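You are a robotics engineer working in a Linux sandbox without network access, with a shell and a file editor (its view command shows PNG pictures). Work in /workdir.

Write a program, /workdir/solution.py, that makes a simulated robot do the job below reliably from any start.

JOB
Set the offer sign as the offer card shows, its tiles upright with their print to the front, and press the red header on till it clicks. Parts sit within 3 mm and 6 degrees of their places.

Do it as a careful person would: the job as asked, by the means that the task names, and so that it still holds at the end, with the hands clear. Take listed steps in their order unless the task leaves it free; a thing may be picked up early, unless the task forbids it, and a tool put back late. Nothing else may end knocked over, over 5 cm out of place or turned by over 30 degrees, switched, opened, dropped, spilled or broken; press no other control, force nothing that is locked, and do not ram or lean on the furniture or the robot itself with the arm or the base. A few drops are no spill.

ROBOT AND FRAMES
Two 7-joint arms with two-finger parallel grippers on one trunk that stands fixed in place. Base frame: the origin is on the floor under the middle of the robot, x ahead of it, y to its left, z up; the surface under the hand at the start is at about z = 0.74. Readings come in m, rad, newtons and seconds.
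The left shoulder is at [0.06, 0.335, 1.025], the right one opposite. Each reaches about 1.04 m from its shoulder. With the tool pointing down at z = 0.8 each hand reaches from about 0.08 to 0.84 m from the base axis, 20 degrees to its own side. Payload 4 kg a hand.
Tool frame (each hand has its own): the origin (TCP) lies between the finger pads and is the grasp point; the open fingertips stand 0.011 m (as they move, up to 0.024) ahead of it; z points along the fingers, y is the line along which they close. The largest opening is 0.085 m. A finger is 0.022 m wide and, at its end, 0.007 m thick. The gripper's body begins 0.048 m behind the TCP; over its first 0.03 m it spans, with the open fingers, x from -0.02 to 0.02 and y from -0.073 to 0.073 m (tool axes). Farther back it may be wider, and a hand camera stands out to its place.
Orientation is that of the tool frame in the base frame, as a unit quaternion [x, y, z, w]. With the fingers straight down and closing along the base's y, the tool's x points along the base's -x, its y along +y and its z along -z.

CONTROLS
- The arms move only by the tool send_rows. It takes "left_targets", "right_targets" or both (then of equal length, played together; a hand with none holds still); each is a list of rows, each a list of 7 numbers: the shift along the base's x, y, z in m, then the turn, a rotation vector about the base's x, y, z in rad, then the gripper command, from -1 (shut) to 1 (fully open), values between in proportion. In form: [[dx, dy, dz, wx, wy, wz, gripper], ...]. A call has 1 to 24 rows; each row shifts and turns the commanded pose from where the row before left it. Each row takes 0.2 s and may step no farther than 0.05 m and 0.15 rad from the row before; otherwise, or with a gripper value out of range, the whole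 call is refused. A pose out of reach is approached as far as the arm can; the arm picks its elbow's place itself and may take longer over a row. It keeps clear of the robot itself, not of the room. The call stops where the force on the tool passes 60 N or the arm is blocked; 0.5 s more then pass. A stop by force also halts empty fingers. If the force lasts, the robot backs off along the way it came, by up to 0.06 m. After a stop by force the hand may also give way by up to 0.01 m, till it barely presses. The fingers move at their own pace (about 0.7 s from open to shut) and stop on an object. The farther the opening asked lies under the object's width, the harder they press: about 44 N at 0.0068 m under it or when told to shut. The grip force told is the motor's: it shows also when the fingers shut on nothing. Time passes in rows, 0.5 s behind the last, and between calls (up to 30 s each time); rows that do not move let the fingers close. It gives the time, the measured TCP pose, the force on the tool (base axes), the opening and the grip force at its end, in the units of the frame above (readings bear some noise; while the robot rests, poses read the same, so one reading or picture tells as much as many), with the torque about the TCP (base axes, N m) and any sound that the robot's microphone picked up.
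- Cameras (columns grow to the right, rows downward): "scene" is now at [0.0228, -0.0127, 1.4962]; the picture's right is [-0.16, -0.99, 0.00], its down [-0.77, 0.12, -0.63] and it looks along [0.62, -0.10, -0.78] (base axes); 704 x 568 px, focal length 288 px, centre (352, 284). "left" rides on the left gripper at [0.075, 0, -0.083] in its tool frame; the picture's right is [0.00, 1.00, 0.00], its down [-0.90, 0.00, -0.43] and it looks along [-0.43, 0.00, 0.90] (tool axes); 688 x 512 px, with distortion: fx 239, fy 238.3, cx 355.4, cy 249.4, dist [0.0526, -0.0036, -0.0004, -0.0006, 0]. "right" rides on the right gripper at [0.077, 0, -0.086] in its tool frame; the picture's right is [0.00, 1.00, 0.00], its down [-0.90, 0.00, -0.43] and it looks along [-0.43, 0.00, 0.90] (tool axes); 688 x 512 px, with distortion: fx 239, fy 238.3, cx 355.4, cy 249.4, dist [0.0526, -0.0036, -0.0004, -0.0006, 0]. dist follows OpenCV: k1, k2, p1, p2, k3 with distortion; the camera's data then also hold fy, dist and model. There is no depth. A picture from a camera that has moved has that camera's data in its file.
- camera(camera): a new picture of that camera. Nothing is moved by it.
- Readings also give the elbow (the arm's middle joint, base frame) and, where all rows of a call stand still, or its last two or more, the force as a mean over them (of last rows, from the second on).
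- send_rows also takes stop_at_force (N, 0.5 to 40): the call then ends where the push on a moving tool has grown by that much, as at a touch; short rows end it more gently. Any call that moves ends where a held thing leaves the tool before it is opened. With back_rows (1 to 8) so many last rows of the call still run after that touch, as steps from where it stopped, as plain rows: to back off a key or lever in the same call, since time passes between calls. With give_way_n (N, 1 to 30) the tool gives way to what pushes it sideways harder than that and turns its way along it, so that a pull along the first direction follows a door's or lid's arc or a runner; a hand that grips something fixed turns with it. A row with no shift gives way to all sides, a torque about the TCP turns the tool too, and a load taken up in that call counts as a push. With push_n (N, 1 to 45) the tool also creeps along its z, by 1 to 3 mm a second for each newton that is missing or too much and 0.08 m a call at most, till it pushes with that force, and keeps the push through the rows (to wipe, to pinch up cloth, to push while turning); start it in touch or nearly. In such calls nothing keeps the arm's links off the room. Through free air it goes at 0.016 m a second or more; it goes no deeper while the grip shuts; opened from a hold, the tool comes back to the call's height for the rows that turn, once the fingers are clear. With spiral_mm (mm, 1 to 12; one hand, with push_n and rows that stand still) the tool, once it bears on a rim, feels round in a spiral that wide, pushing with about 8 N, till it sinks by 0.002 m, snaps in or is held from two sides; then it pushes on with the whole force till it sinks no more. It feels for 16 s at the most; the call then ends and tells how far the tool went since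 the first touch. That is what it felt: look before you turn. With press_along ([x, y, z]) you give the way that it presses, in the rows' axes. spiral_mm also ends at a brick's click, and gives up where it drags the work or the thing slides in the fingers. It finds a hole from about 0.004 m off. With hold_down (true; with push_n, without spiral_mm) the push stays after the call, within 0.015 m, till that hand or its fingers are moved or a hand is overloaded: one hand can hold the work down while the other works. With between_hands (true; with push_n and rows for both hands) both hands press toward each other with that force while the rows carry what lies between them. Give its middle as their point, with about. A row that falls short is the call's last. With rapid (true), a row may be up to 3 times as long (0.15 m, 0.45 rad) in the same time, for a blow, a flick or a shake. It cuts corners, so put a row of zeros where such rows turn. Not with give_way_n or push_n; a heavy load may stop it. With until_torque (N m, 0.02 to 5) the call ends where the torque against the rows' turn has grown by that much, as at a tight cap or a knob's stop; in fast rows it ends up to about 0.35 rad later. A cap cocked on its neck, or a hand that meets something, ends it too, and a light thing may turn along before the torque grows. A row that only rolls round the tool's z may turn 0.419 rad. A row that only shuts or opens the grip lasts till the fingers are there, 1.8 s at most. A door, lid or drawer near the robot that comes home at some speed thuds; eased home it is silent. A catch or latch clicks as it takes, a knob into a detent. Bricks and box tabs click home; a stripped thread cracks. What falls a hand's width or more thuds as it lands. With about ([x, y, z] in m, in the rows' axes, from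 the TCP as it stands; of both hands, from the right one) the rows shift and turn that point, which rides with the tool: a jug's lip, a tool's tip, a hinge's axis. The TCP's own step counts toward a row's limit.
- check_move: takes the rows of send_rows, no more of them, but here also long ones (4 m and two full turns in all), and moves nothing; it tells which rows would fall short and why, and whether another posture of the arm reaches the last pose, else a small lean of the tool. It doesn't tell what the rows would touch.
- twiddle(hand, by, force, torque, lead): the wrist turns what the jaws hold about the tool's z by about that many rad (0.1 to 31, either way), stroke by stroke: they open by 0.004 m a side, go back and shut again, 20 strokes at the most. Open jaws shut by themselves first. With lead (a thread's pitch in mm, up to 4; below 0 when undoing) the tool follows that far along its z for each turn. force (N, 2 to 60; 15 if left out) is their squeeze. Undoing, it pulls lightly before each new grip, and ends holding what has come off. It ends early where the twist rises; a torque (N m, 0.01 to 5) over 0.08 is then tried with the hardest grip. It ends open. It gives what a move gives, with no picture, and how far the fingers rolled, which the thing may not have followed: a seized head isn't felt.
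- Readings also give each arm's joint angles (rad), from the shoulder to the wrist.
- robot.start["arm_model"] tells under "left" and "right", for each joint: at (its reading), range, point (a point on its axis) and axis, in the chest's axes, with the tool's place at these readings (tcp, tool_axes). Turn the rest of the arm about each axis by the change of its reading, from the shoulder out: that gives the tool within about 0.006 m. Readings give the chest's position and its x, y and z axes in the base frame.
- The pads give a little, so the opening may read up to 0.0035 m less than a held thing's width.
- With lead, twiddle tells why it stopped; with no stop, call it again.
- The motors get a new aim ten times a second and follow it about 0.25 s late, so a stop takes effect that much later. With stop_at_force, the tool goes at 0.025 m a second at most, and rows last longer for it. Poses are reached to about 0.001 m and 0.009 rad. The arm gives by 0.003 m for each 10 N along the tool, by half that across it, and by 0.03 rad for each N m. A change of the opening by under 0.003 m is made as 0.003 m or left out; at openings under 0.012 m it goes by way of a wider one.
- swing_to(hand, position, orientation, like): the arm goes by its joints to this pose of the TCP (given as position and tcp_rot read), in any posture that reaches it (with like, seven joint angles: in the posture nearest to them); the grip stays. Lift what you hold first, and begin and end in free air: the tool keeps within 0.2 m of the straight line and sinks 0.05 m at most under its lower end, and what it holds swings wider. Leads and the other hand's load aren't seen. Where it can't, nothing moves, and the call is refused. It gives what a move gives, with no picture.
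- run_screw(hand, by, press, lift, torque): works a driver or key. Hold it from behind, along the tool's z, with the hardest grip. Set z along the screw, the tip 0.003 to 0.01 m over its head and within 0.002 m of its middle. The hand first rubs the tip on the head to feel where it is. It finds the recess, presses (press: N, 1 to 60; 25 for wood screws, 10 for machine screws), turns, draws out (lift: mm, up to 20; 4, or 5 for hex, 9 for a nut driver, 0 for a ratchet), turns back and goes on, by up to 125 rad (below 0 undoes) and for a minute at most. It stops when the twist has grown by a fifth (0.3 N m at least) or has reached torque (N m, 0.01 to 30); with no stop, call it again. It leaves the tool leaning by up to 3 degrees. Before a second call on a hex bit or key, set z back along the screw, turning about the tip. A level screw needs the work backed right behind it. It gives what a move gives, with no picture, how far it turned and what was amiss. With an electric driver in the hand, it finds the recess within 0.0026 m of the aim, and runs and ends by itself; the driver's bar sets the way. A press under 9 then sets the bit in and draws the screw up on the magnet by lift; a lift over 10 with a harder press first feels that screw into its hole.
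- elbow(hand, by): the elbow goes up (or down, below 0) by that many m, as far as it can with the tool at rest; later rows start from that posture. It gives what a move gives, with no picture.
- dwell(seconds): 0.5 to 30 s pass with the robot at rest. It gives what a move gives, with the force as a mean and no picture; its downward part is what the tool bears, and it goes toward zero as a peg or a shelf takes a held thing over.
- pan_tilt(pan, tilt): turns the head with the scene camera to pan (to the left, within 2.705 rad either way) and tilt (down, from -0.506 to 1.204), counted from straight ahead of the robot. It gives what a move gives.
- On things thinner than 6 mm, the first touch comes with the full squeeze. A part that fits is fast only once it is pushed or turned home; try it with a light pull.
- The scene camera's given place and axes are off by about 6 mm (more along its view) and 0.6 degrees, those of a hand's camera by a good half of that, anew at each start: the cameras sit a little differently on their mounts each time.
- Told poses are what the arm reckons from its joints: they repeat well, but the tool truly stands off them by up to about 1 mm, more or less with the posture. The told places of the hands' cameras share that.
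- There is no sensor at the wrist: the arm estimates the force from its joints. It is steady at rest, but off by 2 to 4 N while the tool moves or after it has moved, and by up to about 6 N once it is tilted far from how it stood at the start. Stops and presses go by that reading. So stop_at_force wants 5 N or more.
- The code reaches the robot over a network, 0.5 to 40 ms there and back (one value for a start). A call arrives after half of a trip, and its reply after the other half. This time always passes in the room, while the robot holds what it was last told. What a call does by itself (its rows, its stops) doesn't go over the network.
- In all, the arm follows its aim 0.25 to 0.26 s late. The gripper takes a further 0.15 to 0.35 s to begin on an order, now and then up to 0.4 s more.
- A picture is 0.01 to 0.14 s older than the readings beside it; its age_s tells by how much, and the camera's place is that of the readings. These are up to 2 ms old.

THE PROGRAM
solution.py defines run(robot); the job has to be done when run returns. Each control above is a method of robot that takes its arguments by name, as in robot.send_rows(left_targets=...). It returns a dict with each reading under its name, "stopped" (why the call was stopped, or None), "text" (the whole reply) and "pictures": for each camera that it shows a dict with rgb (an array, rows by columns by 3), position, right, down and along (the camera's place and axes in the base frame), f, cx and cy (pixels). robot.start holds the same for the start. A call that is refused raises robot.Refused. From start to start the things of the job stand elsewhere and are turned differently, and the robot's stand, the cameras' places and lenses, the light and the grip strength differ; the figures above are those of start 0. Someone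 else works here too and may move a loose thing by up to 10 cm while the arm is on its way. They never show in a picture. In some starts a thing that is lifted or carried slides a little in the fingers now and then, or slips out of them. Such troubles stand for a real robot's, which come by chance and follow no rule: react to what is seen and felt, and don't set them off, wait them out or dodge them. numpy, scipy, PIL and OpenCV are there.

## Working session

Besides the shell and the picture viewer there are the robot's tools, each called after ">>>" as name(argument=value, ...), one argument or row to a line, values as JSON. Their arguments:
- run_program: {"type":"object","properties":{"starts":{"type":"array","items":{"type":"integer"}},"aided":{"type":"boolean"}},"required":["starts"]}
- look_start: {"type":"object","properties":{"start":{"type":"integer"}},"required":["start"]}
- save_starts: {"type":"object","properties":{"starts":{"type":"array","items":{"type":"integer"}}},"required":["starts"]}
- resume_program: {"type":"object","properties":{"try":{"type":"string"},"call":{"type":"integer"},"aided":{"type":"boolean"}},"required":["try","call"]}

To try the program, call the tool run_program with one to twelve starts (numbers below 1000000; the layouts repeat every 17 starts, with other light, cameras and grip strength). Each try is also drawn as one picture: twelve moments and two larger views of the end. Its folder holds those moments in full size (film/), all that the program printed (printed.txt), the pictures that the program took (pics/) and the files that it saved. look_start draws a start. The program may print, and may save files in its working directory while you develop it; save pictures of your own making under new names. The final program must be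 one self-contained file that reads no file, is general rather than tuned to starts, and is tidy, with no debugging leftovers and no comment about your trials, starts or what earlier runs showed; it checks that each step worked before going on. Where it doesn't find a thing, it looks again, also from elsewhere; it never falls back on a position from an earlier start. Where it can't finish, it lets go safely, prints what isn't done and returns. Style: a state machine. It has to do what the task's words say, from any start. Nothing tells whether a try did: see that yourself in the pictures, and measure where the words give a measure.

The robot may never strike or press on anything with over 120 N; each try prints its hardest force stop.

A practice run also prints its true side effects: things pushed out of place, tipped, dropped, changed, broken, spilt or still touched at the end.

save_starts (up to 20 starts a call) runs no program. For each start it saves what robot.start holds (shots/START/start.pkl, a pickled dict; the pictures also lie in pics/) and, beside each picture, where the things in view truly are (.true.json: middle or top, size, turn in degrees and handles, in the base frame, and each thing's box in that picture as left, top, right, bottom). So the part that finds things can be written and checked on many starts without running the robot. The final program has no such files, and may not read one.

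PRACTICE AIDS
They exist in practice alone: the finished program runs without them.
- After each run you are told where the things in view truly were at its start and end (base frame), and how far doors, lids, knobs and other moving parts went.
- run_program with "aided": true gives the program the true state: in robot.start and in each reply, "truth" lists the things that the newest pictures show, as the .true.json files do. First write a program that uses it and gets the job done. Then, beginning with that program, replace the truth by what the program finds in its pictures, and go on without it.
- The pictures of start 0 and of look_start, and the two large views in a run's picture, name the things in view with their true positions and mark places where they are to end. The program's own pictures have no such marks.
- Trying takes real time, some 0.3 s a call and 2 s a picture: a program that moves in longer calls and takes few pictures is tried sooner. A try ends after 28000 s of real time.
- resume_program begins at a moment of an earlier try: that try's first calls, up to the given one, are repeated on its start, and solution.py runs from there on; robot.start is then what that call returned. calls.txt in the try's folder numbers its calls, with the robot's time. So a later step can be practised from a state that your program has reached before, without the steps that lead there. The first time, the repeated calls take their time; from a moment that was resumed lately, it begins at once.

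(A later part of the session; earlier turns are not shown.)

View /workdir/pics/a.png

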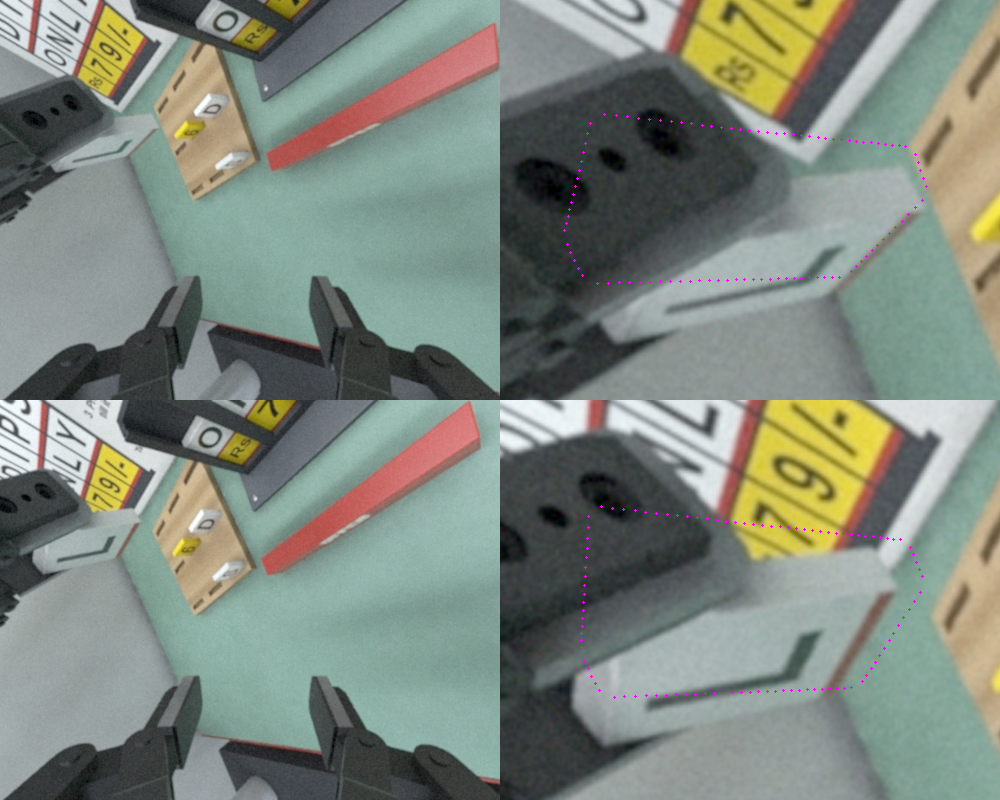

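```bash
cd /workdir && wc -l src/*.py && cat src/p1.py
```

```text
  321 src/p1.py
  298 src/p2.py
  264 src/p3.py
  732 src/p4.py
 1615 total
"""Sets the offer sign as the offer card shows and presses the red header on.

A pose is a 4 x 4 matrix in the base frame. A thing's own x points from its front to its back, its y to the
left as one faces its front, and its z up.
"""
import collections
import contextlib
import copy
import functools
import itertools
import math

import cv2
import numpy as np
from scipy import ndimage
from scipy.optimize import linear_sum_assignment, linprog
from scipy.spatial.transform import Rotation

TABLE = 0.74
HANDS = ("left", "right")
SIDES, OTHER = {"left": 1, "right": -1}, {"left": "right", "right": "left"}
QUARTERS = np.arange(4) * math.pi / 2


# ---------------------------------------------------------------- poses

def placed(position, rotation=np.eye(3)):
    pose = np.eye(4)
    pose[:3, :3], pose[:3, 3] = rotation, position
    return pose


def shift(x=0.0, y=0.0, z=0.0):
    return placed((x, y, z))


def turn(axis, angle):
    i, j = {"x": (1, 2), "y": (2, 0), "z": (0, 1)}[axis]
    pose = np.eye(4)
    pose[i, i] = pose[j, j] = math.cos(angle)
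    pose[j, i], pose[i, j] = math.sin(angle), -math.sin(angle)
    return pose


def stepped(steps):
    """The pose or poses of (shift, rotation vector)."""
    steps = np.asarray(steps, float)
    poses = np.zeros(steps.shape[:-1] + (4, 4))
    poses[..., :3, :3] = Rotation.from_rotvec(steps[..., 3:]).as_matrix()
    poses[..., :3, 3], poses[..., 3, 3] = steps[..., :3], 1
    return poses


def apply(pose, points):
    return points @ np.swapaxes(pose[..., :3, :3], -1, -2) + pose[..., None, :3, 3]


def raised(pose, by):
    return shift(z=by) @ pose


def heading(pose):
    return math.atan2(-pose[0, 1], pose[1, 1])


def apart(one, other):
    """The distance and the angle between two poses."""
    return (np.linalg.norm(one[:3, 3] - other[:3, 3]),
            Rotation.from_matrix(one[:3, :3].T @ other[:3, :3]).magnitude())


def slid(pose, seen):
    """A pose shifted and turned on the level to where its thing is seen."""
    angle = Rotation.from_matrix(seen[:3, :3] @ pose[:3, :3].T).as_rotvec()[2]
    return placed((*seen[:2, 3], pose[2, 3]), (turn("z", angle) @ pose)[:3, :3])


def crossing(starts, through):
    """The point nearest to lines, each from a start through a point."""
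    ways = unit(through - starts)
    across = np.eye(3) - 0.999 * ways[:, :, None] * ways[:, None]
    return np.linalg.solve(across.sum(0), (across @ through[:, :, None]).sum(0)[:, 0])


def grid(*axes):
    return np.stack(np.meshgrid(*axes, indexing="ij"), -1).reshape(-1, len(axes)).astype(float)


def unit(vectors):
    return vectors / np.maximum(np.linalg.norm(vectors, axis=-1, keepdims=True), 1e-12)


def ramp(value, low, high):
    return np.clip((value - low) / (high - low), 0, 1)


inv = np.linalg.inv


# ---------------------------------------------------------------- pictures

class View:
    """A picture, its camera's pose, and how much each pixel looks like each of the job's materials."""

    def __init__(self, picture, pose):
        self.picture, self.pose = picture, pose
        self.image = picture["rgb"].astype(np.float32)
        self.free = np.pad(np.ones_like(self.image[4:-4, 4:-4, 0]), 4)
        logs = np.log(cv2.GaussianBlur(self.image, (0, 0), 0.6) + 8)
        tone = np.dstack([logs[..., 0] - logs[..., 1], logs[..., 1] - logs[..., 2], logs.mean(2)])
        spots = self.project(grid(np.arange(0.3, 0.95, 0.02), np.arange(-0.6, 0.45, 0.02), [TABLE]))
        table = self.read(tone, spots[self.sees(spots)])
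        red, yellow, light = np.moveaxis(tone - np.median(table[table[:, 0] <= np.median(table[:, 0])], 0), 2, 0)
        plain = ramp(red, 0.08, 0.2) * ramp(red, 0.8, 0.6) * ramp(light, -0.9, -0.55)
        self.like = {
            "dark": ramp(light, -0.1, -0.7) * ramp(red, 0.8, 0.55) * ramp(yellow, 0.6, 0.3),
            "black": ramp(light, -0.3, -1.1) * ramp(red, 0.9, 0.7),
            "red": ramp(red, 0.5, 0.85),
            "wood": plain * ramp(yellow, 0.0, 0.12),
            "white": plain * ramp(yellow, 0.14, 0.02) * ramp(light, -0.7, -0.35),
            "yellow": ramp(yellow, 0.4, 0.7) * ramp(red, 1.0, 0.8),
        }
        glaring = plain * ramp(red - 0.25 * yellow, 0.34, 0.29)
        self.like["tile"] = (np.max([self.like["white"], self.like["yellow"], glaring], 0)
                             * ramp(light + 0.5 * yellow, -0.25, -0.05))

    @staticmethod
    def told(picture):
        """Where the robot says that the picture's camera is."""
        axes = np.column_stack([picture["right"], picture["down"], picture["along"]])
        return placed(picture["position"], Rotation.from_matrix(axes).as_matrix())

    @staticmethod
    def read(layer, pixels):
        """A layer's values at pixels, which come as a list or as a table."""
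        shape = pixels.shape[:-1] + layer.shape[2:]
        if not pixels.size:
            return np.zeros(shape)
        table = np.clip(pixels, -9, 9999).reshape(len(pixels), -1, 2).astype(np.float32)
        return cv2.remap(layer, table, None, cv2.INTER_LINEAR, borderMode=cv2.BORDER_REPLICATE).reshape(shape)

    def without(self, bodies):
        """The same view less the parts that bodies, each given by its corners, take up."""
        view = copy.copy(self)
        view.free = self.free.copy()
        for corners in bodies:
            hull = cv2.convexHull(np.clip(self.project(corners), -3000, 3000).astype(np.int32))
            cv2.fillConvexPoly(view.free, hull, 0)
        return view

    def whole(self):
        """The same view with no part of it left out."""
        view = copy.copy(self)
        view.free = np.pad(np.ones_like(self.free)[4:-4, 4:-4], 4)
        return view

    def project(self, points):
        seen = (points - self.pose[:3, 3]) @ self.pose[:3, :3]
        depth = np.maximum(seen[..., 2], 1e-3)
        x, y = seen[..., 0] / depth, seen[..., 1] / depth
        k1, k2, p1, p2, k3 = self.picture.get("dist", [0] * 5)
        r = np.minimum(x * x + y * y, 6)
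        gain = 1 + r * (k1 + r * (k2 + r * k3))
        x, y = x * gain + 2 * p1 * x * y + p2 * (r + 2 * x * x), y * gain + p1 * (r + 2 * y * y) + 2 * p2 * x * y
        lens = self.picture
        return np.stack([lens["f"] * x + lens["cx"], lens.get("fy", lens["f"]) * y + lens["cy"]], -1)

    def rays(self, pixels):
        """The directions, in the base frame, in which pixels look."""
        lens = self.picture
        matrix = np.array([[lens["f"], 0, lens["cx"]], [0, lens.get("fy", lens["f"]), lens["cy"]], [0, 0, 1]])
        flat = cv2.undistortPoints(np.reshape(pixels, (-1, 1, 2)).astype(float), matrix,
                                   np.array(lens.get("dist", [0] * 5), float))[:, 0]
        return np.column_stack([flat, np.ones(len(flat))]) @ self.pose[:3, :3].T

    def sees(self, pixels):
        return self.read(self.free, pixels) > 0.99

    def ending(self, material, inner, outer):
        """How clearly a material ends between inner and outer pixels; "any" is whatever isn't black."""
        if material != "any":
            return self.read(self.like[material], inner) - self.read(self.like[material], outer)
        jump = np.linalg.norm(self.read(self.image, inner) - self.read(self.image, outer), axis=-1)
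        return np.sqrt(ramp(jump, 5, 120)) * ramp(self.read(self.like["black"], inner), 1.0, 0.6)

    def edges(self, pixels, normals, material, reach):
        """For each pixel, how far along its normal the material ends, and how clearly."""
        offsets = np.arange(-reach - 2, reach + 2.01, 0.25)
        lines = pixels[:, None] + offsets[:, None] * normals[:, None]
        aside = normals[:, None, ::-1] * [-1, 1]
        colour = np.mean([self.read(self.image, lines + k * aside) for k in (-1, 0, 1)], 0)
        slope = np.linalg.norm(ndimage.gaussian_filter1d(colour, 2.5, axis=1, order=1), axis=2)
        ends = ramp(self.ending(material, lines[:, :-16], lines[:, 16:]), 0.05, 0.4)
        before, here, after = slope[:, 7:-9], slope[:, 8:-8], slope[:, 9:-7]
        clear = (here >= before) * (here > after) * ramp(here, 0.3, 1.5) * ends
        offsets = offsets[8:-8]
        best = np.argmax(clear * np.sqrt(here) * np.exp(-(offsets / reach) ** 2), 1)
        pick = np.arange(len(pixels)), best
        between = (before - after)[pick] / np.minimum((before - 2 * here + after)[pick], -1e-6)
        return offsets[best] + 0.125 * np.clip(between, -1, 1), clear[pick]


# ---------------------------------------------------------------- shapes, and fitting them to pictures

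class Outline:
    """Edges that stand out against the background from wherever they are seen, the material to their right."""

    def __init__(self, edges):
        self.edges = np.array(edges, float)

    def samples(self, view, pose):
        """Points along the outline and the way it runs there, in the shape's own axes."""
        ends = view.project(apply(pose, self.edges.reshape(-1, 3))).reshape(-1, 2, 2)
        counts = np.clip(np.linalg.norm(ends[:, 1] - ends[:, 0], axis=1) / 3, 0, 40).astype(int)
        shares = np.concatenate([(np.arange(count) + 1) / (count + 1) for count in counts])
        first, last = np.repeat(self.edges, counts, 0).transpose(1, 0, 2)
        return first + shares[:, None] * (last - first), unit(last - first)


class Solid(Outline):
    """Boxes, each given by its spans along x, y and z."""

    def __init__(self, *boxes):
        self.boxes = np.sort(np.array(boxes, float), 2)
        self.corners = np.array([grid(*box) for box in self.boxes])
        pairs = [(a, a + bit) for a in range(8) for bit in (1, 2, 4) if not a & bit]
        super().__init__(self.corners[:, pairs].reshape(-1, 2, 3))
        self.points = np.linspace(self.edges[:, 0], self.edges[:, 1], 9).reshape(-1, 3)
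        self.size = np.ptp(self.points, axis=0)

    def distance(self, points):
        """About how far the nearest of some points is from the boxes; below 0 if it is inside."""
        points = points[:, None]
        return np.maximum(self.boxes[..., 0] - points, points - self.boxes[..., 1]).max(2).min()

    def pierced(self, eye, points):
        way = (points - eye)[:, None, :, None] + 1e-12
        depths = (self.boxes - eye[:, None]) / way
        return (depths.min(3).max(2) < depths.max(3).min(2)).any(1)

    def samples(self, view, pose):
        points, along = super().samples(view, pose)
        eye = (inv(pose) @ view.pose)[:3, 3]
        aside = 5e-5 * unit(np.cross(along, points - eye))
        left, right = self.pierced(eye, points + aside), self.pierced(eye, points - aside)
        return points[left != right], np.where(left[:, None], -along, along)[left != right]


def traced(view, shape, pose):
    """The seen part of a shape's outline: its points, their pixels and the outward normals there."""
    points, along = shape.samples(view, pose)
    pixels = view.project(apply(pose, points))
    normals = unit(view.project(apply(pose, points + 1e-4 * along)) - pixels)[:, ::-1] * [1, -1]
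    seen = view.sees(pixels)
    return points[seen], pixels[seen], normals[seen]


def probes(view, shape, pose, margin):
    """Pairs of points that lie so many pixels inside and outside a shape's outline."""
    points, along = shape.samples(view, pose)
    sight = points - (inv(pose) @ view.pose)[:3, 3]
    aside = unit(np.cross(along, sight)) * np.linalg.norm(sight, axis=1, keepdims=True) * margin / view.picture["f"]
    return np.array([points - aside, points + aside])[:, ::max(1, len(points) // 70)]


def contrast(view, material, pairs, poses):
    """For each pose, how much more the inner probes look like the material than the outer ones."""
    scores = []
    for some in np.array_split(poses, 1 + len(poses) // 2000):
        inner, outer = (view.project(apply(some, points)) for points in pairs)
        seen = view.sees(inner) & view.sees(outer)
        scores.append((view.ending(material, inner, outer) * seen).sum(1) / np.maximum(seen.sum(1), 0.7 * pairs.shape[1]))
    return np.concatenate(scores)


def hunt(views, shape, material, pose, spread, margins=(6, 4, 2.5, 1.5), trials=2500):
    """The pose, within about the given spread along and about the shape's axes, at which it stands out best."""
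    chance, spread = np.random.default_rng(0), np.array(spread, float)
    steps = chance.uniform(-1, 1, (trials, 6)) * spread
    best = np.zeros(6)
    for margin in margins:
        probed = [(view, probes(view, shape, pose @ stepped(best), margin)) for view in views]
        scores = [contrast(view, material, pairs, pose @ stepped(steps)) for view, pairs in probed if pairs.size]
        if not scores:
            break
        steps = steps[np.argsort(-sum(scores))[:20]]
        best = steps[0]
        scatter = 0.5 * steps.std(0) + 0.02 * spread
        steps = np.vstack([steps, (steps + chance.normal(size=(trials // 70, 20, 6)) * scatter).reshape(-1, 6)])
        steps = np.clip(steps, -spread, spread)
    return pose @ stepped(best)


def fit(views, shape, material, pose, slack, start=None, reaches=(4, 2.5, 1.5)):
    """Moves a shape, expected within the slack of a pose, onto its outline in pictures.

    Gives the pose and the share of the outline that was found there."""
    slack, change = np.array(slack, float) + 1e-7, inv(pose) @ (pose if start is None else start)
    step = np.r_[change[:3, 3], Rotation.from_matrix(change[:3, :3]).as_rotvec()] / slack
    for reach in reaches:
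        marks = []
        for view in views:
            points, pixels, normals = traced(view, shape, pose @ stepped(step * slack))
            if len(points) >= 12:
                offsets, weights = view.edges(pixels, normals, material, reach)
                marks.append((view, points, pixels + offsets[:, None] * normals, normals, weights))
        if not marks:
            return pose, 0.0
        weights = np.concatenate([mark[4] for mark in marks])

        def misses(step):
            trial = pose @ stepped(step * slack)
            return np.concatenate([((view.project(apply(trial, points)) - found) * normals).sum(1)
                                   for view, points, found, normals, _ in marks])

        for _ in range(6):
            miss = misses(step)
            slopes = np.array([misses(step + 0.01 * axis) - miss for axis in np.eye(6)]) / 0.01
            trust = 2 * weights / (1 + (3 * miss / reach) ** 2)
            step = step - np.linalg.solve(slopes * trust @ slopes.T + np.eye(6), slopes @ (trust * miss) + step)
    return pose @ stepped(step * slack), float(np.mean((weights > 0.2) & (np.abs(misses(step)) < 1)))
```

```bash
cd /workdir && cat src/p2.py
```

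```text
# ---------------------------------------------------------------- the things of the job

TILE_SIZE = np.array([0.008, 0.044, 0.046])
HEADER_SIZE = np.array([0.026, 0.220, 0.038])
HEADER_SKIRT = 0.008
FRAME_TOP, FRAME_SILL, FRAME_PITCH, PLATE = 0.1745, 0.022, 0.0511, 0.0063
ROWS, COLUMNS = 3, 4

TILE = Solid([(-0.004, 0.004), (-0.0216, 0.0216), (-0.023, 0.023)])
TILE_FACE = Solid([(-0.004, -0.0035), (-0.0215, 0.0215), (-0.0215, 0.0215)])
STANDING_TILE = Solid([(-0.004, 0.004), (-0.0216, 0.0216), (-0.0135, 0.023)])
HEADER = Solid(np.outer(HEADER_SIZE, (-0.5, 0.5)))
STAND = Solid([(-0.0995, 0.0995), (-0.0995, 0.0995), (0, 0.016)])
CARD = Solid([(-0.07, 0.15), (-0.25, 0.25), (-0.13, 0.15)])
STAND_SLOTS = [shift(x, y, 0.029) for x in (-0.085, 0, 0.085) for y in (0.07, 0, -0.07)]
FRAME = Solid(
    [(-0.0503, 0.0503), (-0.1198, 0.1198), (0, PLATE)],
    [(0.0047, 0.0089), (-0.1056, 0.1056), (0, FRAME_TOP)],
    *([(-0.0083, 0.0089), (side * 0.1012, side * 0.1056), (0, FRAME_TOP)] for side in (-1, 1)),
    *([(-0.0083, -0.0054), (side * 0.0955, side * 0.1056), (0, FRAME_TOP)] for side in (-1, 1)),
    *([(-0.0083, 0.0089), (y - 0.0018, y + 0.0018), (0, FRAME_TOP)] for y in (-FRAME_PITCH, 0, FRAME_PITCH)),
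    *([(-0.0083, -0.0054), (y - 0.0072, y + 0.0072), (0, FRAME_TOP)] for y in (-FRAME_PITCH, 0, FRAME_PITCH)))


def on_table(x, y, angle=0.0):
    return shift(x, y, TABLE) @ turn("z", angle)


def righted(pose):
    """A pose turned about its y by so many quarters that its z points up."""
    return max((pose @ turn("y", angle) for angle in QUARTERS), key=lambda turned: turned[2, 2])


def levelled(pose):
    """The nearest pose that rests squarely on a level surface."""
    return shift(*pose[:3, 3]) @ turn("z", heading(pose)) @ inv(righted(pose)) @ pose


def half_height(pose, shape):
    return np.abs(levelled(pose)[2, :3]) @ shape.size / 2


def in_own_axes(pose, spread):
    """A spread along and about two level axes and the upright one, in the axes of a thing that may lie on its side."""
    return (np.reshape(spread, (2, 3)) @ np.abs(inv(righted(pose)) @ pose)[:3, :3]).ravel()


def place_in_frame(row, column):
    """The middle of a tile in the frame's axes; row 0 is the bottom one, column 0 the left one."""
    return shift(-0.0007, ((COLUMNS - 1) / 2 - column) * FRAME_PITCH, FRAME_SILL + (row + 0.5) * TILE_SIZE[2])


def sweep(view, shape, material, middle, spread, count=1):
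    """The places on the table, within a spread (x, y, turn) of a middle, where a shape stands out best."""
    spans = [np.arange(-reach, reach + step / 2, step) for reach, step in zip(spread, (0.015, 0.015, 0.13))]
    poses = stepped(grid(spans[0] + middle[0, 3], spans[1] + middle[1, 3], [TABLE], [0], [0], spans[2] + heading(middle)))
    margin = 0.013 * view.picture["f"] / np.linalg.norm(view.pose[:3, 3] - middle[:3, 3])
    scores = contrast(view, material, probes(view, shape, middle, margin), poses)
    found = []
    while len(found) < count and scores.max() > 0.3:
        best = poses[scores.argmax()]
        found.append(hunt([view], shape, material, best, (0.02, 0.02, 0, 0, 0, 0.13), (margin, margin / 2, 1.5)))
        scores[np.linalg.norm(poses[:, :2, 3] - best[:2, 3], axis=1) < 0.19] = 0
    return found


def measure(view, shape, material, guess):
    """The exact pose of a thing that rests close to a guess, or None if the picture doesn't show it there."""
    pose, share = fit([view], shape, material, guess, in_own_axes(guess, (0.005, 0.005, 0.0015, 0.005, 0.005, 0.03)))
    return pose if share > 0.45 else None


def find_standing_tile(view, expected):
    """The exact pose of a tile that stands, perhaps crookedly, about where expected, or None; and how well it shows."""
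    pose, share = fit([view], STANDING_TILE, "any", expected, (0.002, 0.002, 0.0005, 0.003, 0.003, 0.01), reaches=(5, 3, 2, 1.5))
    if share > 0.4:
        return pose, share
    start = hunt([view], STANDING_TILE, "any", raised(expected, 0.003), (0.002, 0.01, 0.004, 0.3, 0.1, 0.05), (4, 3, 2, 1.5))
    pose, share = fit([view], STANDING_TILE, "any", start, (0.001, 0.001, 0.001, 0.03, 0.02, 0.01), reaches=(2.5, 1.5))
    return levelled(pose) if share > 0.6 else None, 0.0


def find_held_tile(view, expected):
    """The exact pose of a tile that the viewing hand holds by its side edges and that may have slid, or None."""
    view = view.whole()
    pose, share = fit([view], TILE, "any", expected, (0.0015, 0.0003, 0.001, 0.004, 0.02, 0.004), reaches=(3, 2, 1.5))
    if share < 0.6:
        start = hunt([view], TILE, "any", expected, (0.012, 0.001, 0.012, 0, 0.3, 0), (2, 1.5, 1.5, 1), 7000)
        moved, better = fit([view], TILE, "any", expected, (0.005, 0.0003, 0.005, 0.004, 0.1, 0.004), start, (2, 1.5))
        if better > max(0.6, share + 0.2):
            return moved
    return pose if share > 0.5 else None


def find_held(view, shape, material, tool, held):
    """The exact pose of a thing that a tool holds about as known, though it may have slid and turned; or None."""
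    across = np.abs(held[1, :3])
    slack, spread = np.r_[0.005 - 0.0035 * across, 0.01 + 0.07 * across], np.r_[0.015 - 0.014 * across, 0.4 * across]
    pose, share = fit([view], shape, material, tool @ held, slack, reaches=(8, 4, 2.5, 1.5))
    if share < 0.7:
        fits = (pose, share), fit([view], shape, material, hunt([view], shape, material, tool @ held, spread), slack)
        pose, share = max(fits, key=lambda found: found[1])
    return pose if share > 0.45 else None


def with_red_line(face):
    """The poses that a tile may have if the bright part of its face is at a pose, the red line at one of its edges."""
    return [face @ turn("x", angle) @ shift(z=-0.0015) for angle in QUARTERS]


def measure_flat_tile(view, spot, settle):
    """The exact pose of a tile that lies about at a spot, or None; which edge is its bottom is left open."""
    face = hunt([view], TILE_FACE, "tile", spot, (0, 0.012, 0.012, 0.8, 0, 0), (4, 3, 2, 2))
    face = hunt([view], TILE_FACE, "tile", settle(TILE, face), (0, 0.005, 0.005, 0.1, 0, 0), (2, 2, 1.5), 700)
    fits = [fit([view], TILE, "any", guess, (0.001, 0.0015, 0.0015, 0.04, 0.005, 0.005), reaches=(2.5, 1.5))
            for guess in with_red_line(face)]
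    pose, share = max(fits, key=lambda found: found[1])
    return pose if share > 0.55 else None


def measure_leaning_tile(views, middle):
    """The pose of a tile that rests in any way about a point, its upper face taken for its front; and how well it shows."""
    angles = np.radians(grid(range(0, 360, 15), range(0, 91, 10), range(-45, 45, 15)))
    poses = np.array([placed(middle, axes) for axes in Rotation.from_euler("ZYX", angles).as_matrix()])
    rim = np.array([(0, y, z) for y, z in grid(range(-2, 3), range(-2, 3)) / 2 if max(abs(y), abs(z)) == 1])
    scores = sum(contrast(view, "tile", np.array([0.016 * rim, 0.03 * rim]), poses) for view in views)
    fits = []
    for pose in poses[np.argsort(-scores)[:40:10]]:
        pose = hunt(views, TILE, "tile", pose, (0.01, 0.01, 0.01, 0.4, 0.4, 0.4), (4, 3, 2, 2), 1500)
        fits += [fit(views, TILE, "any", guess, (0.003, 0.002, 0.002, 0.1, 0.1, 0.1), reaches=(2.5, 1.5))
                 for guess in with_red_line(pose)]
    pose, share = max(fits, key=lambda found: found[1])
    return pose if pose[2, 0] < 0 else pose @ turn("z", math.pi), share


def orient_tile(view, pose):
    """Tells a lying tile's bottom edge by its red line; None if that isn't seen."""
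    line = grid([-TILE_SIZE[0] / 2], np.linspace(-0.015, 0.015, 11), (-0.022, -0.021, -0.02))
    turned = pose @ np.array([turn("x", angle) for angle in QUARTERS])
    red, green, _ = view.read(view.image, view.project(apply(turned, line))).mean(1).T + 8
    second, first = np.argsort(red / green)[-2:]
    return turned[first] if red[first] / green[first] > 1.2 * red[second] / green[second] else None


def shows_tile(view, pose, colour):
    """Whether the face of a tile of a colour is to be seen at a pose."""
    face = grid([-TILE_SIZE[0] / 2], np.linspace(-0.013, 0.013, 9), np.linspace(-0.016, 0.016, 9))
    return view.read(view.like[colour], view.project(apply(pose, face))).mean() > 0.3


def measure_header(view, bar, settle):
    """The exact pose of the header, standing or lying, where a red bar is seen; or None."""
    fits = []
    for roll in QUARTERS[:2]:
        guess = bar @ turn("y", roll)
        for reach in (0.015, 0.008):
            guess = hunt([view], HEADER, "red", settle(HEADER, guess), in_own_axes(guess, (reach, reach, 0, 0, 0, 4 * reach)))
        fits.append(fit([view], HEADER, "red", guess, in_own_axes(guess, (0.005, 0.005, 0.0015, 0.02, 0.02, 0.03))))
    pose, share = max(fits, key=lambda found: found[1])
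    return pose if share > 0.45 else None


def orient_header(view, pose):
    """Tells the header's top from its open side by the lettering, which sits nearer the top; None if that isn't seen."""
    facing = unit((inv(pose) @ view.pose)[:3, 3])[0]
    ys, zs = np.arange(-0.08, 0.081, 0.002), np.arange(-0.016, 0.0161, 0.001)
    pixels = view.project(apply(pose, upright_sheet(np.sign(facing) * HEADER_SIZE[0] / 2, ys, zs)))
    colours = view.read(view.image, pixels) + 8
    pale = colours[..., 1] / colours[..., 0]
    ink = np.maximum(0, pale[:, np.abs(ys) < 0.022].mean(1) - pale[:, np.abs(ys) > 0.04].mean(1) - 0.05)
    offset = ink @ zs / (ink.sum() + 1e-6)
    if abs(facing) < 0.35 or ink.max() < 0.08 or abs(offset) < 0.0015 or not view.sees(pixels).all():
        return None
    return pose if offset > 0 else pose @ turn("y", math.pi)


def patches(view, material, height, middle, reach):
    """The patches of a material as seen from above, were they at that height: (pose, length, width) of each."""
    step = 0.002
    xs, ys = (middle[axis, 3] + np.arange(-reach[axis], reach[axis], step) for axis in (0, 1))
    pixels = view.project(grid(xs, ys, [height]).reshape(len(xs), len(ys), 3))
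    mask = (view.read(view.like[material], pixels) > 0.5) & view.sees(pixels)
    labels, count = ndimage.label(ndimage.binary_opening(ndimage.binary_closing(mask, iterations=2), iterations=2))
    found = []
    for label in range(1, count + 1):
        cells = np.argwhere(labels == label)
        if len(cells) > 60:
            centre, sides, angle = cv2.minAreaRect((cells * step + (xs[0], ys[0])).astype(np.float32))
            across = math.radians(angle + 90 * (sides[0] > sides[1]))
            across = (across + math.pi / 2) % math.pi - math.pi / 2
            found.append((shift(*centre, height) @ turn("z", across), max(sides), min(sides)))
    return found


def find_bars(view, middle, reach):
    """Where red bars of the header's size lie, the nearest to the middle first."""
    bars = [pose for pose, length, width in patches(view, "red", TABLE + 0.02, middle, reach)
            if 0.19 < length < 0.28 and 0.02 < width < 0.075]
    return sorted(bars, key=lambda pose: apart(pose, middle)[0])


# ---------------------------------------------------------------- reading prints

class Print:
    """The colour of a tile's face and the ink on it, at about a pixel to the millimetre."""

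    def __init__(self, pixels, colour, inside=True):
        green = pixels[..., 1] + 1
        ink = inside * (1 - green / ndimage.grey_closing(green, 13))
        self.colour, self.inked = colour, ink.max() > 0.25
        self.ink = ramp(ink, 0.2 * ink.max(), 0.85 * ink.max() + 1e-6).astype(np.float32)

    def likeness(self, other):
        """From 0 to 1: how well the two prints cover each other at the best size and shift."""
        if not (self.inked and other.inked) or self.colour != other.colour:
            return 0.0
        field, best = unit(np.pad(other.ink, 18).ravel()).reshape(np.add(other.ink.shape, 36)), 0.0
        for size, stretch in itertools.product(np.arange(0.8, 1.21, 0.05), (0.8, 0.87, 0.94, 1.0, 1.08)):
            ink = cv2.resize(self.ink, None, fx=size * stretch, fy=size)
            best = max(best, cv2.matchTemplate(field, ink, cv2.TM_CCORR).max() / np.linalg.norm(ink))
        return float(best)


def upright_sheet(x, ys, zs):
    """Points of an upright plane, laid out as the rows and columns of a picture."""
    return grid([x], ys, zs).reshape(len(ys), len(zs), 3).transpose(1, 0, 2)


def read_tile(view, pose):
    face = upright_sheet(-TILE_SIZE[0] / 2, np.arange(0.018, -0.0181, -0.001), np.arange(0.02, -0.0141, -0.001))
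    pixels = view.project(apply(pose, face))
    colours = view.read(view.image, pixels)
    colours /= np.percentile(colours, 85, axis=1, keepdims=True) / 200 + 1e-3
    return Print(colours, "yellow" if view.read(view.like["yellow"], pixels).mean() > 0.3 else "white")


def read_stand(view, stand):
    """What each slot of a stand shows, and which slots are filled. The clearest tiles tell where all are in this picture."""
    slots, offsets = [stand @ slot for slot in STAND_SLOTS], []
    for slot, colour in itertools.product(slots, ("white", "yellow")):
        start = hunt([view], STANDING_TILE, colour, slot, (0.01, 0.01, 0, 0, 0, 0.02), (3, 2, 1.5), 500)
        pose, share = fit([view], STANDING_TILE, colour, slot, (0.01, 0.01, 0.0005, 0.005, 0.005, 0.02), start, (2.5, 1.5))
        if share > 0.4:
            offsets.append(pose[:3, 3] - slot[:3, 3])
    slots = (shift(*np.median(offsets, 0)) if offsets else shift()) @ np.array(slots)
    shares = [fit([view], STANDING_TILE, "any", slot, (0.001, 0.001, 0.0005, 0.003, 0.003, 0.01), reaches=(2, 1.5))[1]
              for slot in slots]
    return [read_tile(view, slot) for slot in slots], np.flatnonzero(np.array(shares) > 0.51)


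def read_card(view, middle):
    """The prints of the sign drawn on a card that stands near a point, by (row, column), or None."""
    x, y, z = middle - view.pose[:3, 3]
    facing = shift(*middle) @ turn("z", math.atan2(y, x)) @ turn("y", math.atan2(-z, math.hypot(x, y)))
    pixels = view.project(apply(facing, upright_sheet(0, np.arange(0.4, -0.4, -0.001), np.arange(0.3, -0.3, -0.001))))
    colours, yellow = view.read(view.image, pixels), view.read(view.like["yellow"], pixels)
    green = colours[..., 1] * view.sees(pixels)
    for level in (0.7, 0.8, 0.6):
        labels, _ = ndimage.label(ndimage.binary_opening(green > level * ndimage.maximum_filter(green, 21), iterations=1))
        cells = []
        for label, box in enumerate(ndimage.find_objects(labels), 1):
            mask = labels[box] == label
            if 22 < min(mask.shape) and max(mask.shape) < 100:
                hull = cv2.convexHull(np.argwhere(mask)[:, ::-1].astype(np.int32))
                inside = cv2.fillConvexPoly(np.zeros(mask.shape, np.uint8), hull, 1) > 0
                if inside.mean() > 0.55 and mask.sum() < 0.97 * inside.sum():
                    cells.append((np.argwhere(inside).mean(0)[::-1] + (box[1].start, box[0].start), box, inside))
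        usual = np.median([inside.sum() for _, _, inside in cells] or [0])
        cells = [cell for cell in cells if cell[2].sum() > 0.4 * usual]
        for seed in cells if len(cells) >= ROWS * COLUMNS else ():
            near = sorted(cells, key=lambda cell: np.linalg.norm(cell[0] - seed[0]))[:ROWS * COLUMNS]
            prints = read_cells(near, colours, yellow)
            if prints:
                return prints
    return None


def read_cells(cells, colours, yellow):
    """The prints of bright cells by (row, column), or None unless they stand in the sign's rows and columns."""
    cells = sorted(cells, key=lambda cell: -cell[0][1])
    cells = [cell for row in range(ROWS)
             for cell in sorted(cells[row * COLUMNS:(row + 1) * COLUMNS], key=lambda cell: cell[0][0])]
    places = list(itertools.product(range(ROWS), range(COLUMNS)))
    lattice, centres = np.array(places, float)[:, ::-1] * (1, -1), np.array([cell[0] for cell in cells])
    warp = cv2.findHomography(lattice, centres)[0]
    if warp is None or np.abs(cv2.perspectiveTransform(lattice[None], warp)[0] - centres).max() > 5:
        return None
    prints = {}
    for place, spot, (_, box, inside) in zip(places, lattice, cells):
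        square = grid(np.linspace(-0.5, 0.5, 48), np.linspace(-0.5, 0.5, 48))[:, ::-1] + spot
        pixels = cv2.perspectiveTransform(square[None], warp).reshape(48, 48, 2)
        core = np.zeros(yellow.shape, np.float32)
        core[box] = ndimage.binary_erosion(inside, iterations=3)
        colour = "yellow" if yellow[box][inside].mean() > 0.3 else "white"
        prints[place] = Print(View.read(colours, pixels), colour, View.read(core, pixels) > 0.5)
    return prints
```

```bash
cd /workdir && cat src/p3.py
```

```text
# ---------------------------------------------------------------- the arms

FULL_GAP, FINGER_WIDTH = 0.085, 0.022
CLEAR_HEIGHT = TABLE + 0.25
UPRIGHT = turn("x", math.pi)
SHOULDERS = {"left": np.array([0.06, 0.33, 1.025]), "right": np.array([0.06, -0.33, 1.025])}
JOINT_SIGNS = {"left": np.array([-1, 1, 1, 1, 1, 1, 1]), "right": np.array([1, 1, -1, 1, -1, 1, -1])}
JOINT_LIMITS = np.array([3.05, 2.2, 3.05, 2.53, 3.05, 2.04, 3.05])
UPPER_ARM, FOREARM, WRIST_TO_TOOL = 0.4208, 0.3144, 0.3095

# The edges of one open finger and half the palm that the hand's camera sees against the room, in tool axes.
FINGER_EDGES = np.array([
    [(12.2, -72.1, -49.2), (12.3, -73.2, -40.2)], [(7.5, -67.8, -33.8), (7.1, -63.1, -31.7)],
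    [(7.5, -55.3, -22.3), (7.6, -55.2, -10.5)], [(11.0, -50.3, 7.3), (11.0, -43.9, 8.1)],
    [(9.6, -42.53, 11.15), (-3.4, -42.53, 11.6)], [(-10.95, -42.52, 4.4), (-10.8, -42.44, -28.0)],
    [(9.5, -15.4, -50.0), (9.7, -15.4, -48.5)], [(9.95, -15.2, -47.87), (10.05, -9.0, -47.92)],
    [(9.9, -8.0, -47.8), (9.8, -1.9, -49.4)]]) / 1000
GRIPPER_EDGES = np.vstack([FINGER_EDGES, FINGER_EDGES[:, ::-1] * (1, -1, 1)])


def leaning(tilt):
    """The tool pointing down and by so many degrees ahead, its camera on the far side."""
    return turn("y", -math.radians(tilt)) @ UPRIGHT


def lifted(tool):
    return raised(tool, max(0, CLEAR_HEIGHT - tool[2, 3]))


def withdrawn(tool):
    return shift(min(0, 0.56 - tool[0, 3]), 0, max(0, CLEAR_HEIGHT + 0.06 - tool[2, 3])) @ tool


def poised(tool):
    return raised(tool @ shift(z=-0.035), 0.03)


def backed_off(hand, tool):
    return shift(y=0.08 * SIDES[hand]) @ tool @ shift(z=-0.08)


def fingertips(gap):
    """How far the fingertips stand ahead of the tool's origin at an opening."""
    return 0.024 - 0.013 * (gap / FULL_GAP) ** 3


def gripper_bulk(gap):
    """The corners, in tool axes, of the palm, the fingers and their links at an opening."""
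    half, tips = gap / 2, fingertips(gap)
    parts = [grid((-0.03, 0.012), (-0.04, 0.04), (-0.09, -0.047))]
    for side in (-1, 1):
        joints = [(half, tips - 0.047), (half + 0.01, tips - 0.034), (half + 0.034, tips - 0.042), (0.078, -0.085), (0.002, -0.075)]
        parts.append(np.array([(x, side * y, z) for x in (-0.012, 0.017) for y, z in joints]))
        parts.append(grid((-0.012, 0.012), (side * (half - 0.001), side * (half + 0.014)), (tips - 0.046, tips + 0.002)))
    return parts


@functools.lru_cache
def hand_points(gap):
    """Points, in tool axes, that fill the gripper, its camera and the wrist."""
    parts = gripper_bulk(gap) + [grid((-0.062, 0.1), (-0.025, 0.025), (-0.125, -0.062)),
                                 grid((-0.045, 0.045), (-0.045, 0.045), (-0.2, -0.09))]
    return np.array([one + share * (other - one) for part in parts for one, other in itertools.combinations(part, 2)
                     for share in np.linspace(0, 1, 6)])


def posture(hand, tools, now, middle, loaded):
    """Joint angles at the first of some tool poses from which the arm passes the others at ease, and their cost.

    The elbow is to stay up, the left arm off the wall at its side, and the hand not far beyond the middle of the work.
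    The joints are to stay near where they are now, and a loaded wrist bent to the same side."""
    tools = np.reshape(tools, (-1, 4, 4))
    ways = grid(np.radians(np.arange(-48, 49, 8)), (1, -1))
    tools, (swivel, sign) = np.repeat(tools, len(ways), 0), np.tile(ways, (len(tools), 1)).T
    wrist = tools[:, :3, 3] - WRIST_TO_TOOL * tools[:, :3, 2] - SHOULDERS[hand]
    span = np.linalg.norm(wrist, axis=1)
    if span.min() < 0.26 or span.max() > 0.725:
        return None, math.inf
    side = unit(np.cross((0, 0, 1), wrist))
    outward = np.cross(unit(wrist), side).T * np.cos(swivel) + side.T * np.sin(swivel)
    along = (UPPER_ARM ** 2 - FOREARM ** 2 + span ** 2) / (2 * span)
    elbow = (along * unit(wrist).T + np.sqrt(UPPER_ARM ** 2 - along ** 2) * outward).T
    axes, angles = Rotation.identity(), []
    for link in (elbow, wrist - elbow):
        x, y, z = axes.inv().apply(unit(link)).T
        angles += [np.arctan2(y, x), np.arccos(np.clip(z, -1, 1))]
        axes = axes * Rotation.from_euler("ZY", np.column_stack(angles[-2:]))
    rest = (axes.inv().as_matrix() @ (tools @ turn("z", math.pi))[:, :3, :3]).transpose(1, 2, 0)
    angles += [np.arctan2(sign * rest[1, 2], sign * rest[0, 2]), sign * np.arccos(np.clip(rest[2, 2], -1, 1)),
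               np.arctan2(sign * rest[2, 1], -sign * rest[2, 0])]
    joints = JOINT_SIGNS[hand] * np.column_stack(angles)
    costs = (swivel ** 2 + 4 * np.maximum(0, 0.4 - np.abs(joints[:, 5])) + 0.03 * (joints[:, 4] ** 2 + joints[:, 6] ** 2)
             + 10 * np.maximum(0, np.abs(joints) - JOINT_LIMITS + 0.25).sum(1) + 40 * np.maximum(0, span - 0.68)
             + (30 * np.maximum(0, elbow[:, 1] - 0.01) if hand == "left" else 5 * np.maximum(0, -elbow[:, 1] - 0.1)))
    for y in (tools[:, 1, 3] - middle, wrist[:, 1] + SHOULDERS[hand][1] - middle):
        costs += 15 * np.maximum(0, -SIDES[hand] * y - 0.14) + 60 * np.maximum(0, y - 0.44)
    joints = joints.reshape(-1, len(ways), 7)
    jumps = np.abs(np.diff(joints, axis=0)).max(2, initial=0)
    costs = costs.reshape(-1, len(ways)).sum(0) + (0.1 * jumps + 10 * (jumps > math.pi)).sum(0)
    costs += 0.15 * np.abs(joints[0] - now).max(1) + 2 * loaded * (joints[0, :, 5] * now[5] < 0)
    return joints[0, costs.argmin()], costs.min()


def tool_at(hand, joints):
    """The tool's pose at joint angles."""
    angles, pose = JOINT_SIGNS[hand] * joints, shift(*SHOULDERS[hand])
    for (roll, bend), length in zip(angles[:6].reshape(3, 2), (UPPER_ARM, FOREARM, WRIST_TO_TOOL)):
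        pose = pose @ turn("z", roll) @ turn("y", bend) @ shift(z=length)
    return pose @ turn("z", angles[6] + math.pi)


class Hindered(Exception):
    """An arm didn't get where it was sent, or lost what it held on the way."""


class Arm:
    """One arm with its gripper and camera."""

    def __init__(self, robot, hand):
        self.robot, self.hand, self.reply = robot, hand, robot.start
        self.aim, self.opening, self.width, self.clicked, self.middle = self.tool, FULL_GAP, None, False, 0.0
        self.mount = inv(self.tool) @ View.told(robot.start["pictures"][hand])

    def __getitem__(self, reading):
        return np.array(self.reply[f"{self.hand}_{reading}"])

    @property
    def tool(self):
        return placed(self["position"], Rotation.from_quat(self["tcp_rot"]).as_matrix())

    def posture(self, *tools):
        return posture(self.hand, tools, self["joint angles"], self.middle, self.holds())

    def effort(self, *tools):
        return self.posture(*tools)[1]

    def note(self, reply):
        self.reply = reply
        self.clicked |= any(sound in str(reply.get("heard", "")) for sound in ("click", "snap"))

    def calibrate(self, picture):
        """Finds how the camera truly sits from the open gripper's outline in a picture; tells whether it did."""
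        view = View(picture, View.told(picture))
        view.pose = np.eye(4)
        outline = Outline(apply(inv(self.mount), GRIPPER_EDGES))
        seen = hunt([view], outline, "black", np.eye(4), (0.008, 0.008, 0.014, 0.004, 0.004, 0.01), (8, 5, 3, 2))
        seen, share = fit([view], outline, "black", np.eye(4), (0.0025, 0.0025, 0.005, 0.004, 0.004, 0.004), seen, (5, 3, 2, 1.5))
        if share > 0.55:
            self.mount = self.mount @ inv(seen)
        return share > 0.55

    def look(self):
        picture = self.robot.camera(camera=self.hand)["pictures"][self.hand]
        return View(picture, self.tool @ self.mount).without(apply(self.tool, part) for part in gripper_bulk(self["finger_gap"]))

    def move(self, *goals, pace=0.04, rest=0, opening=None, **options):
        """Goes straight through poses, by so much a row; tells whether nothing stopped it."""
        self.opening = self.opening if opening is None else opening
        grip, rows = 2 * self.opening / FULL_GAP - 1, []
        for goal in goals:
            way = np.r_[goal[:3, 3] - self.aim[:3, 3], Rotation.from_matrix(goal[:3, :3] @ self.aim[:3, :3].T).as_rotvec()]
            count = max(1, math.ceil(np.linalg.norm(way[:3]) / pace), math.ceil(np.linalg.norm(way[3:]) / 0.11))
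            rows += [(way / count).tolist() + [grip]] * count
            self.aim = goal
        rows += [[0.0] * 6 + [grip]] * rest
        for first in range(0, len(rows), 24):
            self.note(self.robot.send_rows(**{f"{self.hand}_targets": rows[first:first + 24]}, **options))
            if self.reply["stopped"]:
                break
        if self.reply["stopped"] or apart(self.aim, self.tool)[0] > 0.006:
            self.aim = self.tool
            return False
        return True

    def go(self, *goals, **options):
        """A move through free air, which nothing should stop."""
        if not self.move(*goals, **options):
            raise Hindered(self.reply["stopped"] or "a pose is out of reach")

    def push(self, depth):
        """Aims lower by a depth, even if the tool can't follow."""
        row = [0, 0, -depth, 0, 0, 0, 2 * self.opening / FULL_GAP - 1]
        self.note(self.robot.send_rows(**{f"{self.hand}_targets": [row]}))
        self.aim = self.tool if self.reply["stopped"] else raised(self.aim, -depth)

    def grip(self, opening):
        self.move(opening=opening, rest=1)

    def take(self, width):
        """Shuts the fingers on a thing of a width and tells whether they have it; if not, they open again."""
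        self.width = width
        self.grip(0)
        if not self.holds():
            self.release()
        return self.holds()

    def holds(self):
        return self.width is not None and abs(self["finger_gap"] - self.width) < 0.004

    def release(self, room=0.02):
        self.grip(self.width + room)
        self.width = None

    def halfway(self, tool, joints):
        """A pose and joint angles halfway to others, in the straight line's direction from the shoulder and not under it."""
        middle, between = (self.aim + tool) / 2, (self["joint angles"] + joints) / 2
        wanted, found = (complex(*(pose[:3, 3] - SHOULDERS[self.hand])[:2]) for pose in (middle, tool_at(self.hand, between)))
        between[0] += JOINT_SIGNS[self.hand][0] * np.angle(wanted / found)
        pose = tool_at(self.hand, between)
        return raised(pose, max(0, middle[2, 3] - pose[2, 3])), between

    def swing(self, tool, joints, splits=2):
        """Goes by the joints to a pose, in halves where the robot finds no way at one go."""
        try:
            self.note(self.robot.swing_to(hand=self.hand, position=tool[:3, 3].tolist(), like=joints.tolist(),
                                          orientation=Rotation.from_matrix(tool[:3, :3]).as_quat().tolist()))
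        except self.robot.Refused:
            if not splits:
                raise Hindered("the arm finds no way") from None
            self.swing(*self.halfway(tool, joints), splits - 1)
            self.swing(tool, joints, splits - 1)
            return
        self.aim = self.tool if self.reply["stopped"] else tool
        if self.reply["stopped"]:
            raise Hindered(self.reply["stopped"])

    def travel(self, goal, *onward):
        """Goes up, across and down to a pose, in a posture that suits the onward poses.

        As a wide swing of the joints strays from the straight line, it is made high up and near the robot."""
        here, there = lifted(self.aim), lifted(goal)
        joints = self.posture(there, goal, *onward)[0]
        if joints is None or np.abs(joints - self["joint angles"]).max() > 1.5:
            here, there = withdrawn(here), withdrawn(there)
            joints = self.posture(there, goal, *onward)[0]
        if joints is None:
            raise Hindered("a pose is out of reach")
        if apart(self.aim, here)[0] > 0.005:
            self.go(lifted(self.aim), here)
        self.swing(there, joints)
        self.go(lifted(goal), goal)

    def carry(self, goal, *onward):
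        """Goes up, across and down to a pose, in straight lines unless the tool has to turn far."""
        if apart(self.aim, goal)[1] > 0.75:
            self.travel(goal, *onward)
        else:
            self.go(lifted(self.aim), lifted(goal), goal)

    def vantage(self, eye, points):
        """The handiest tool pose that has the camera at an eye point and points in view, clear of the fingers."""
        ahead, best = points.mean(0) - eye, (math.inf, None)
        for tilt, spin in itertools.product(range(0, 61, 10), range(0, 360, 45)):
            tool = turn("z", math.atan2(ahead[1], ahead[0])) @ leaning(tilt) @ turn("z", math.radians(spin))
            tool[:3, 3] = eye - (tool @ self.mount)[:3, 3]
            seen = apply(inv(tool @ self.mount), points)
            right, down = (seen[:, :2] / np.maximum(seen[:, 2:], 1e-3)).T
            hidden = max(0, np.abs(right).max() - 1.2, down.max() - 0.08, -down.min() - 0.9)
            if hidden < 0.3:
                cost = 20 * hidden + self.effort(lifted(tool), tool)
                best = min(best, (cost, tool), key=lambda choice: choice[0])
        return best[1]
```

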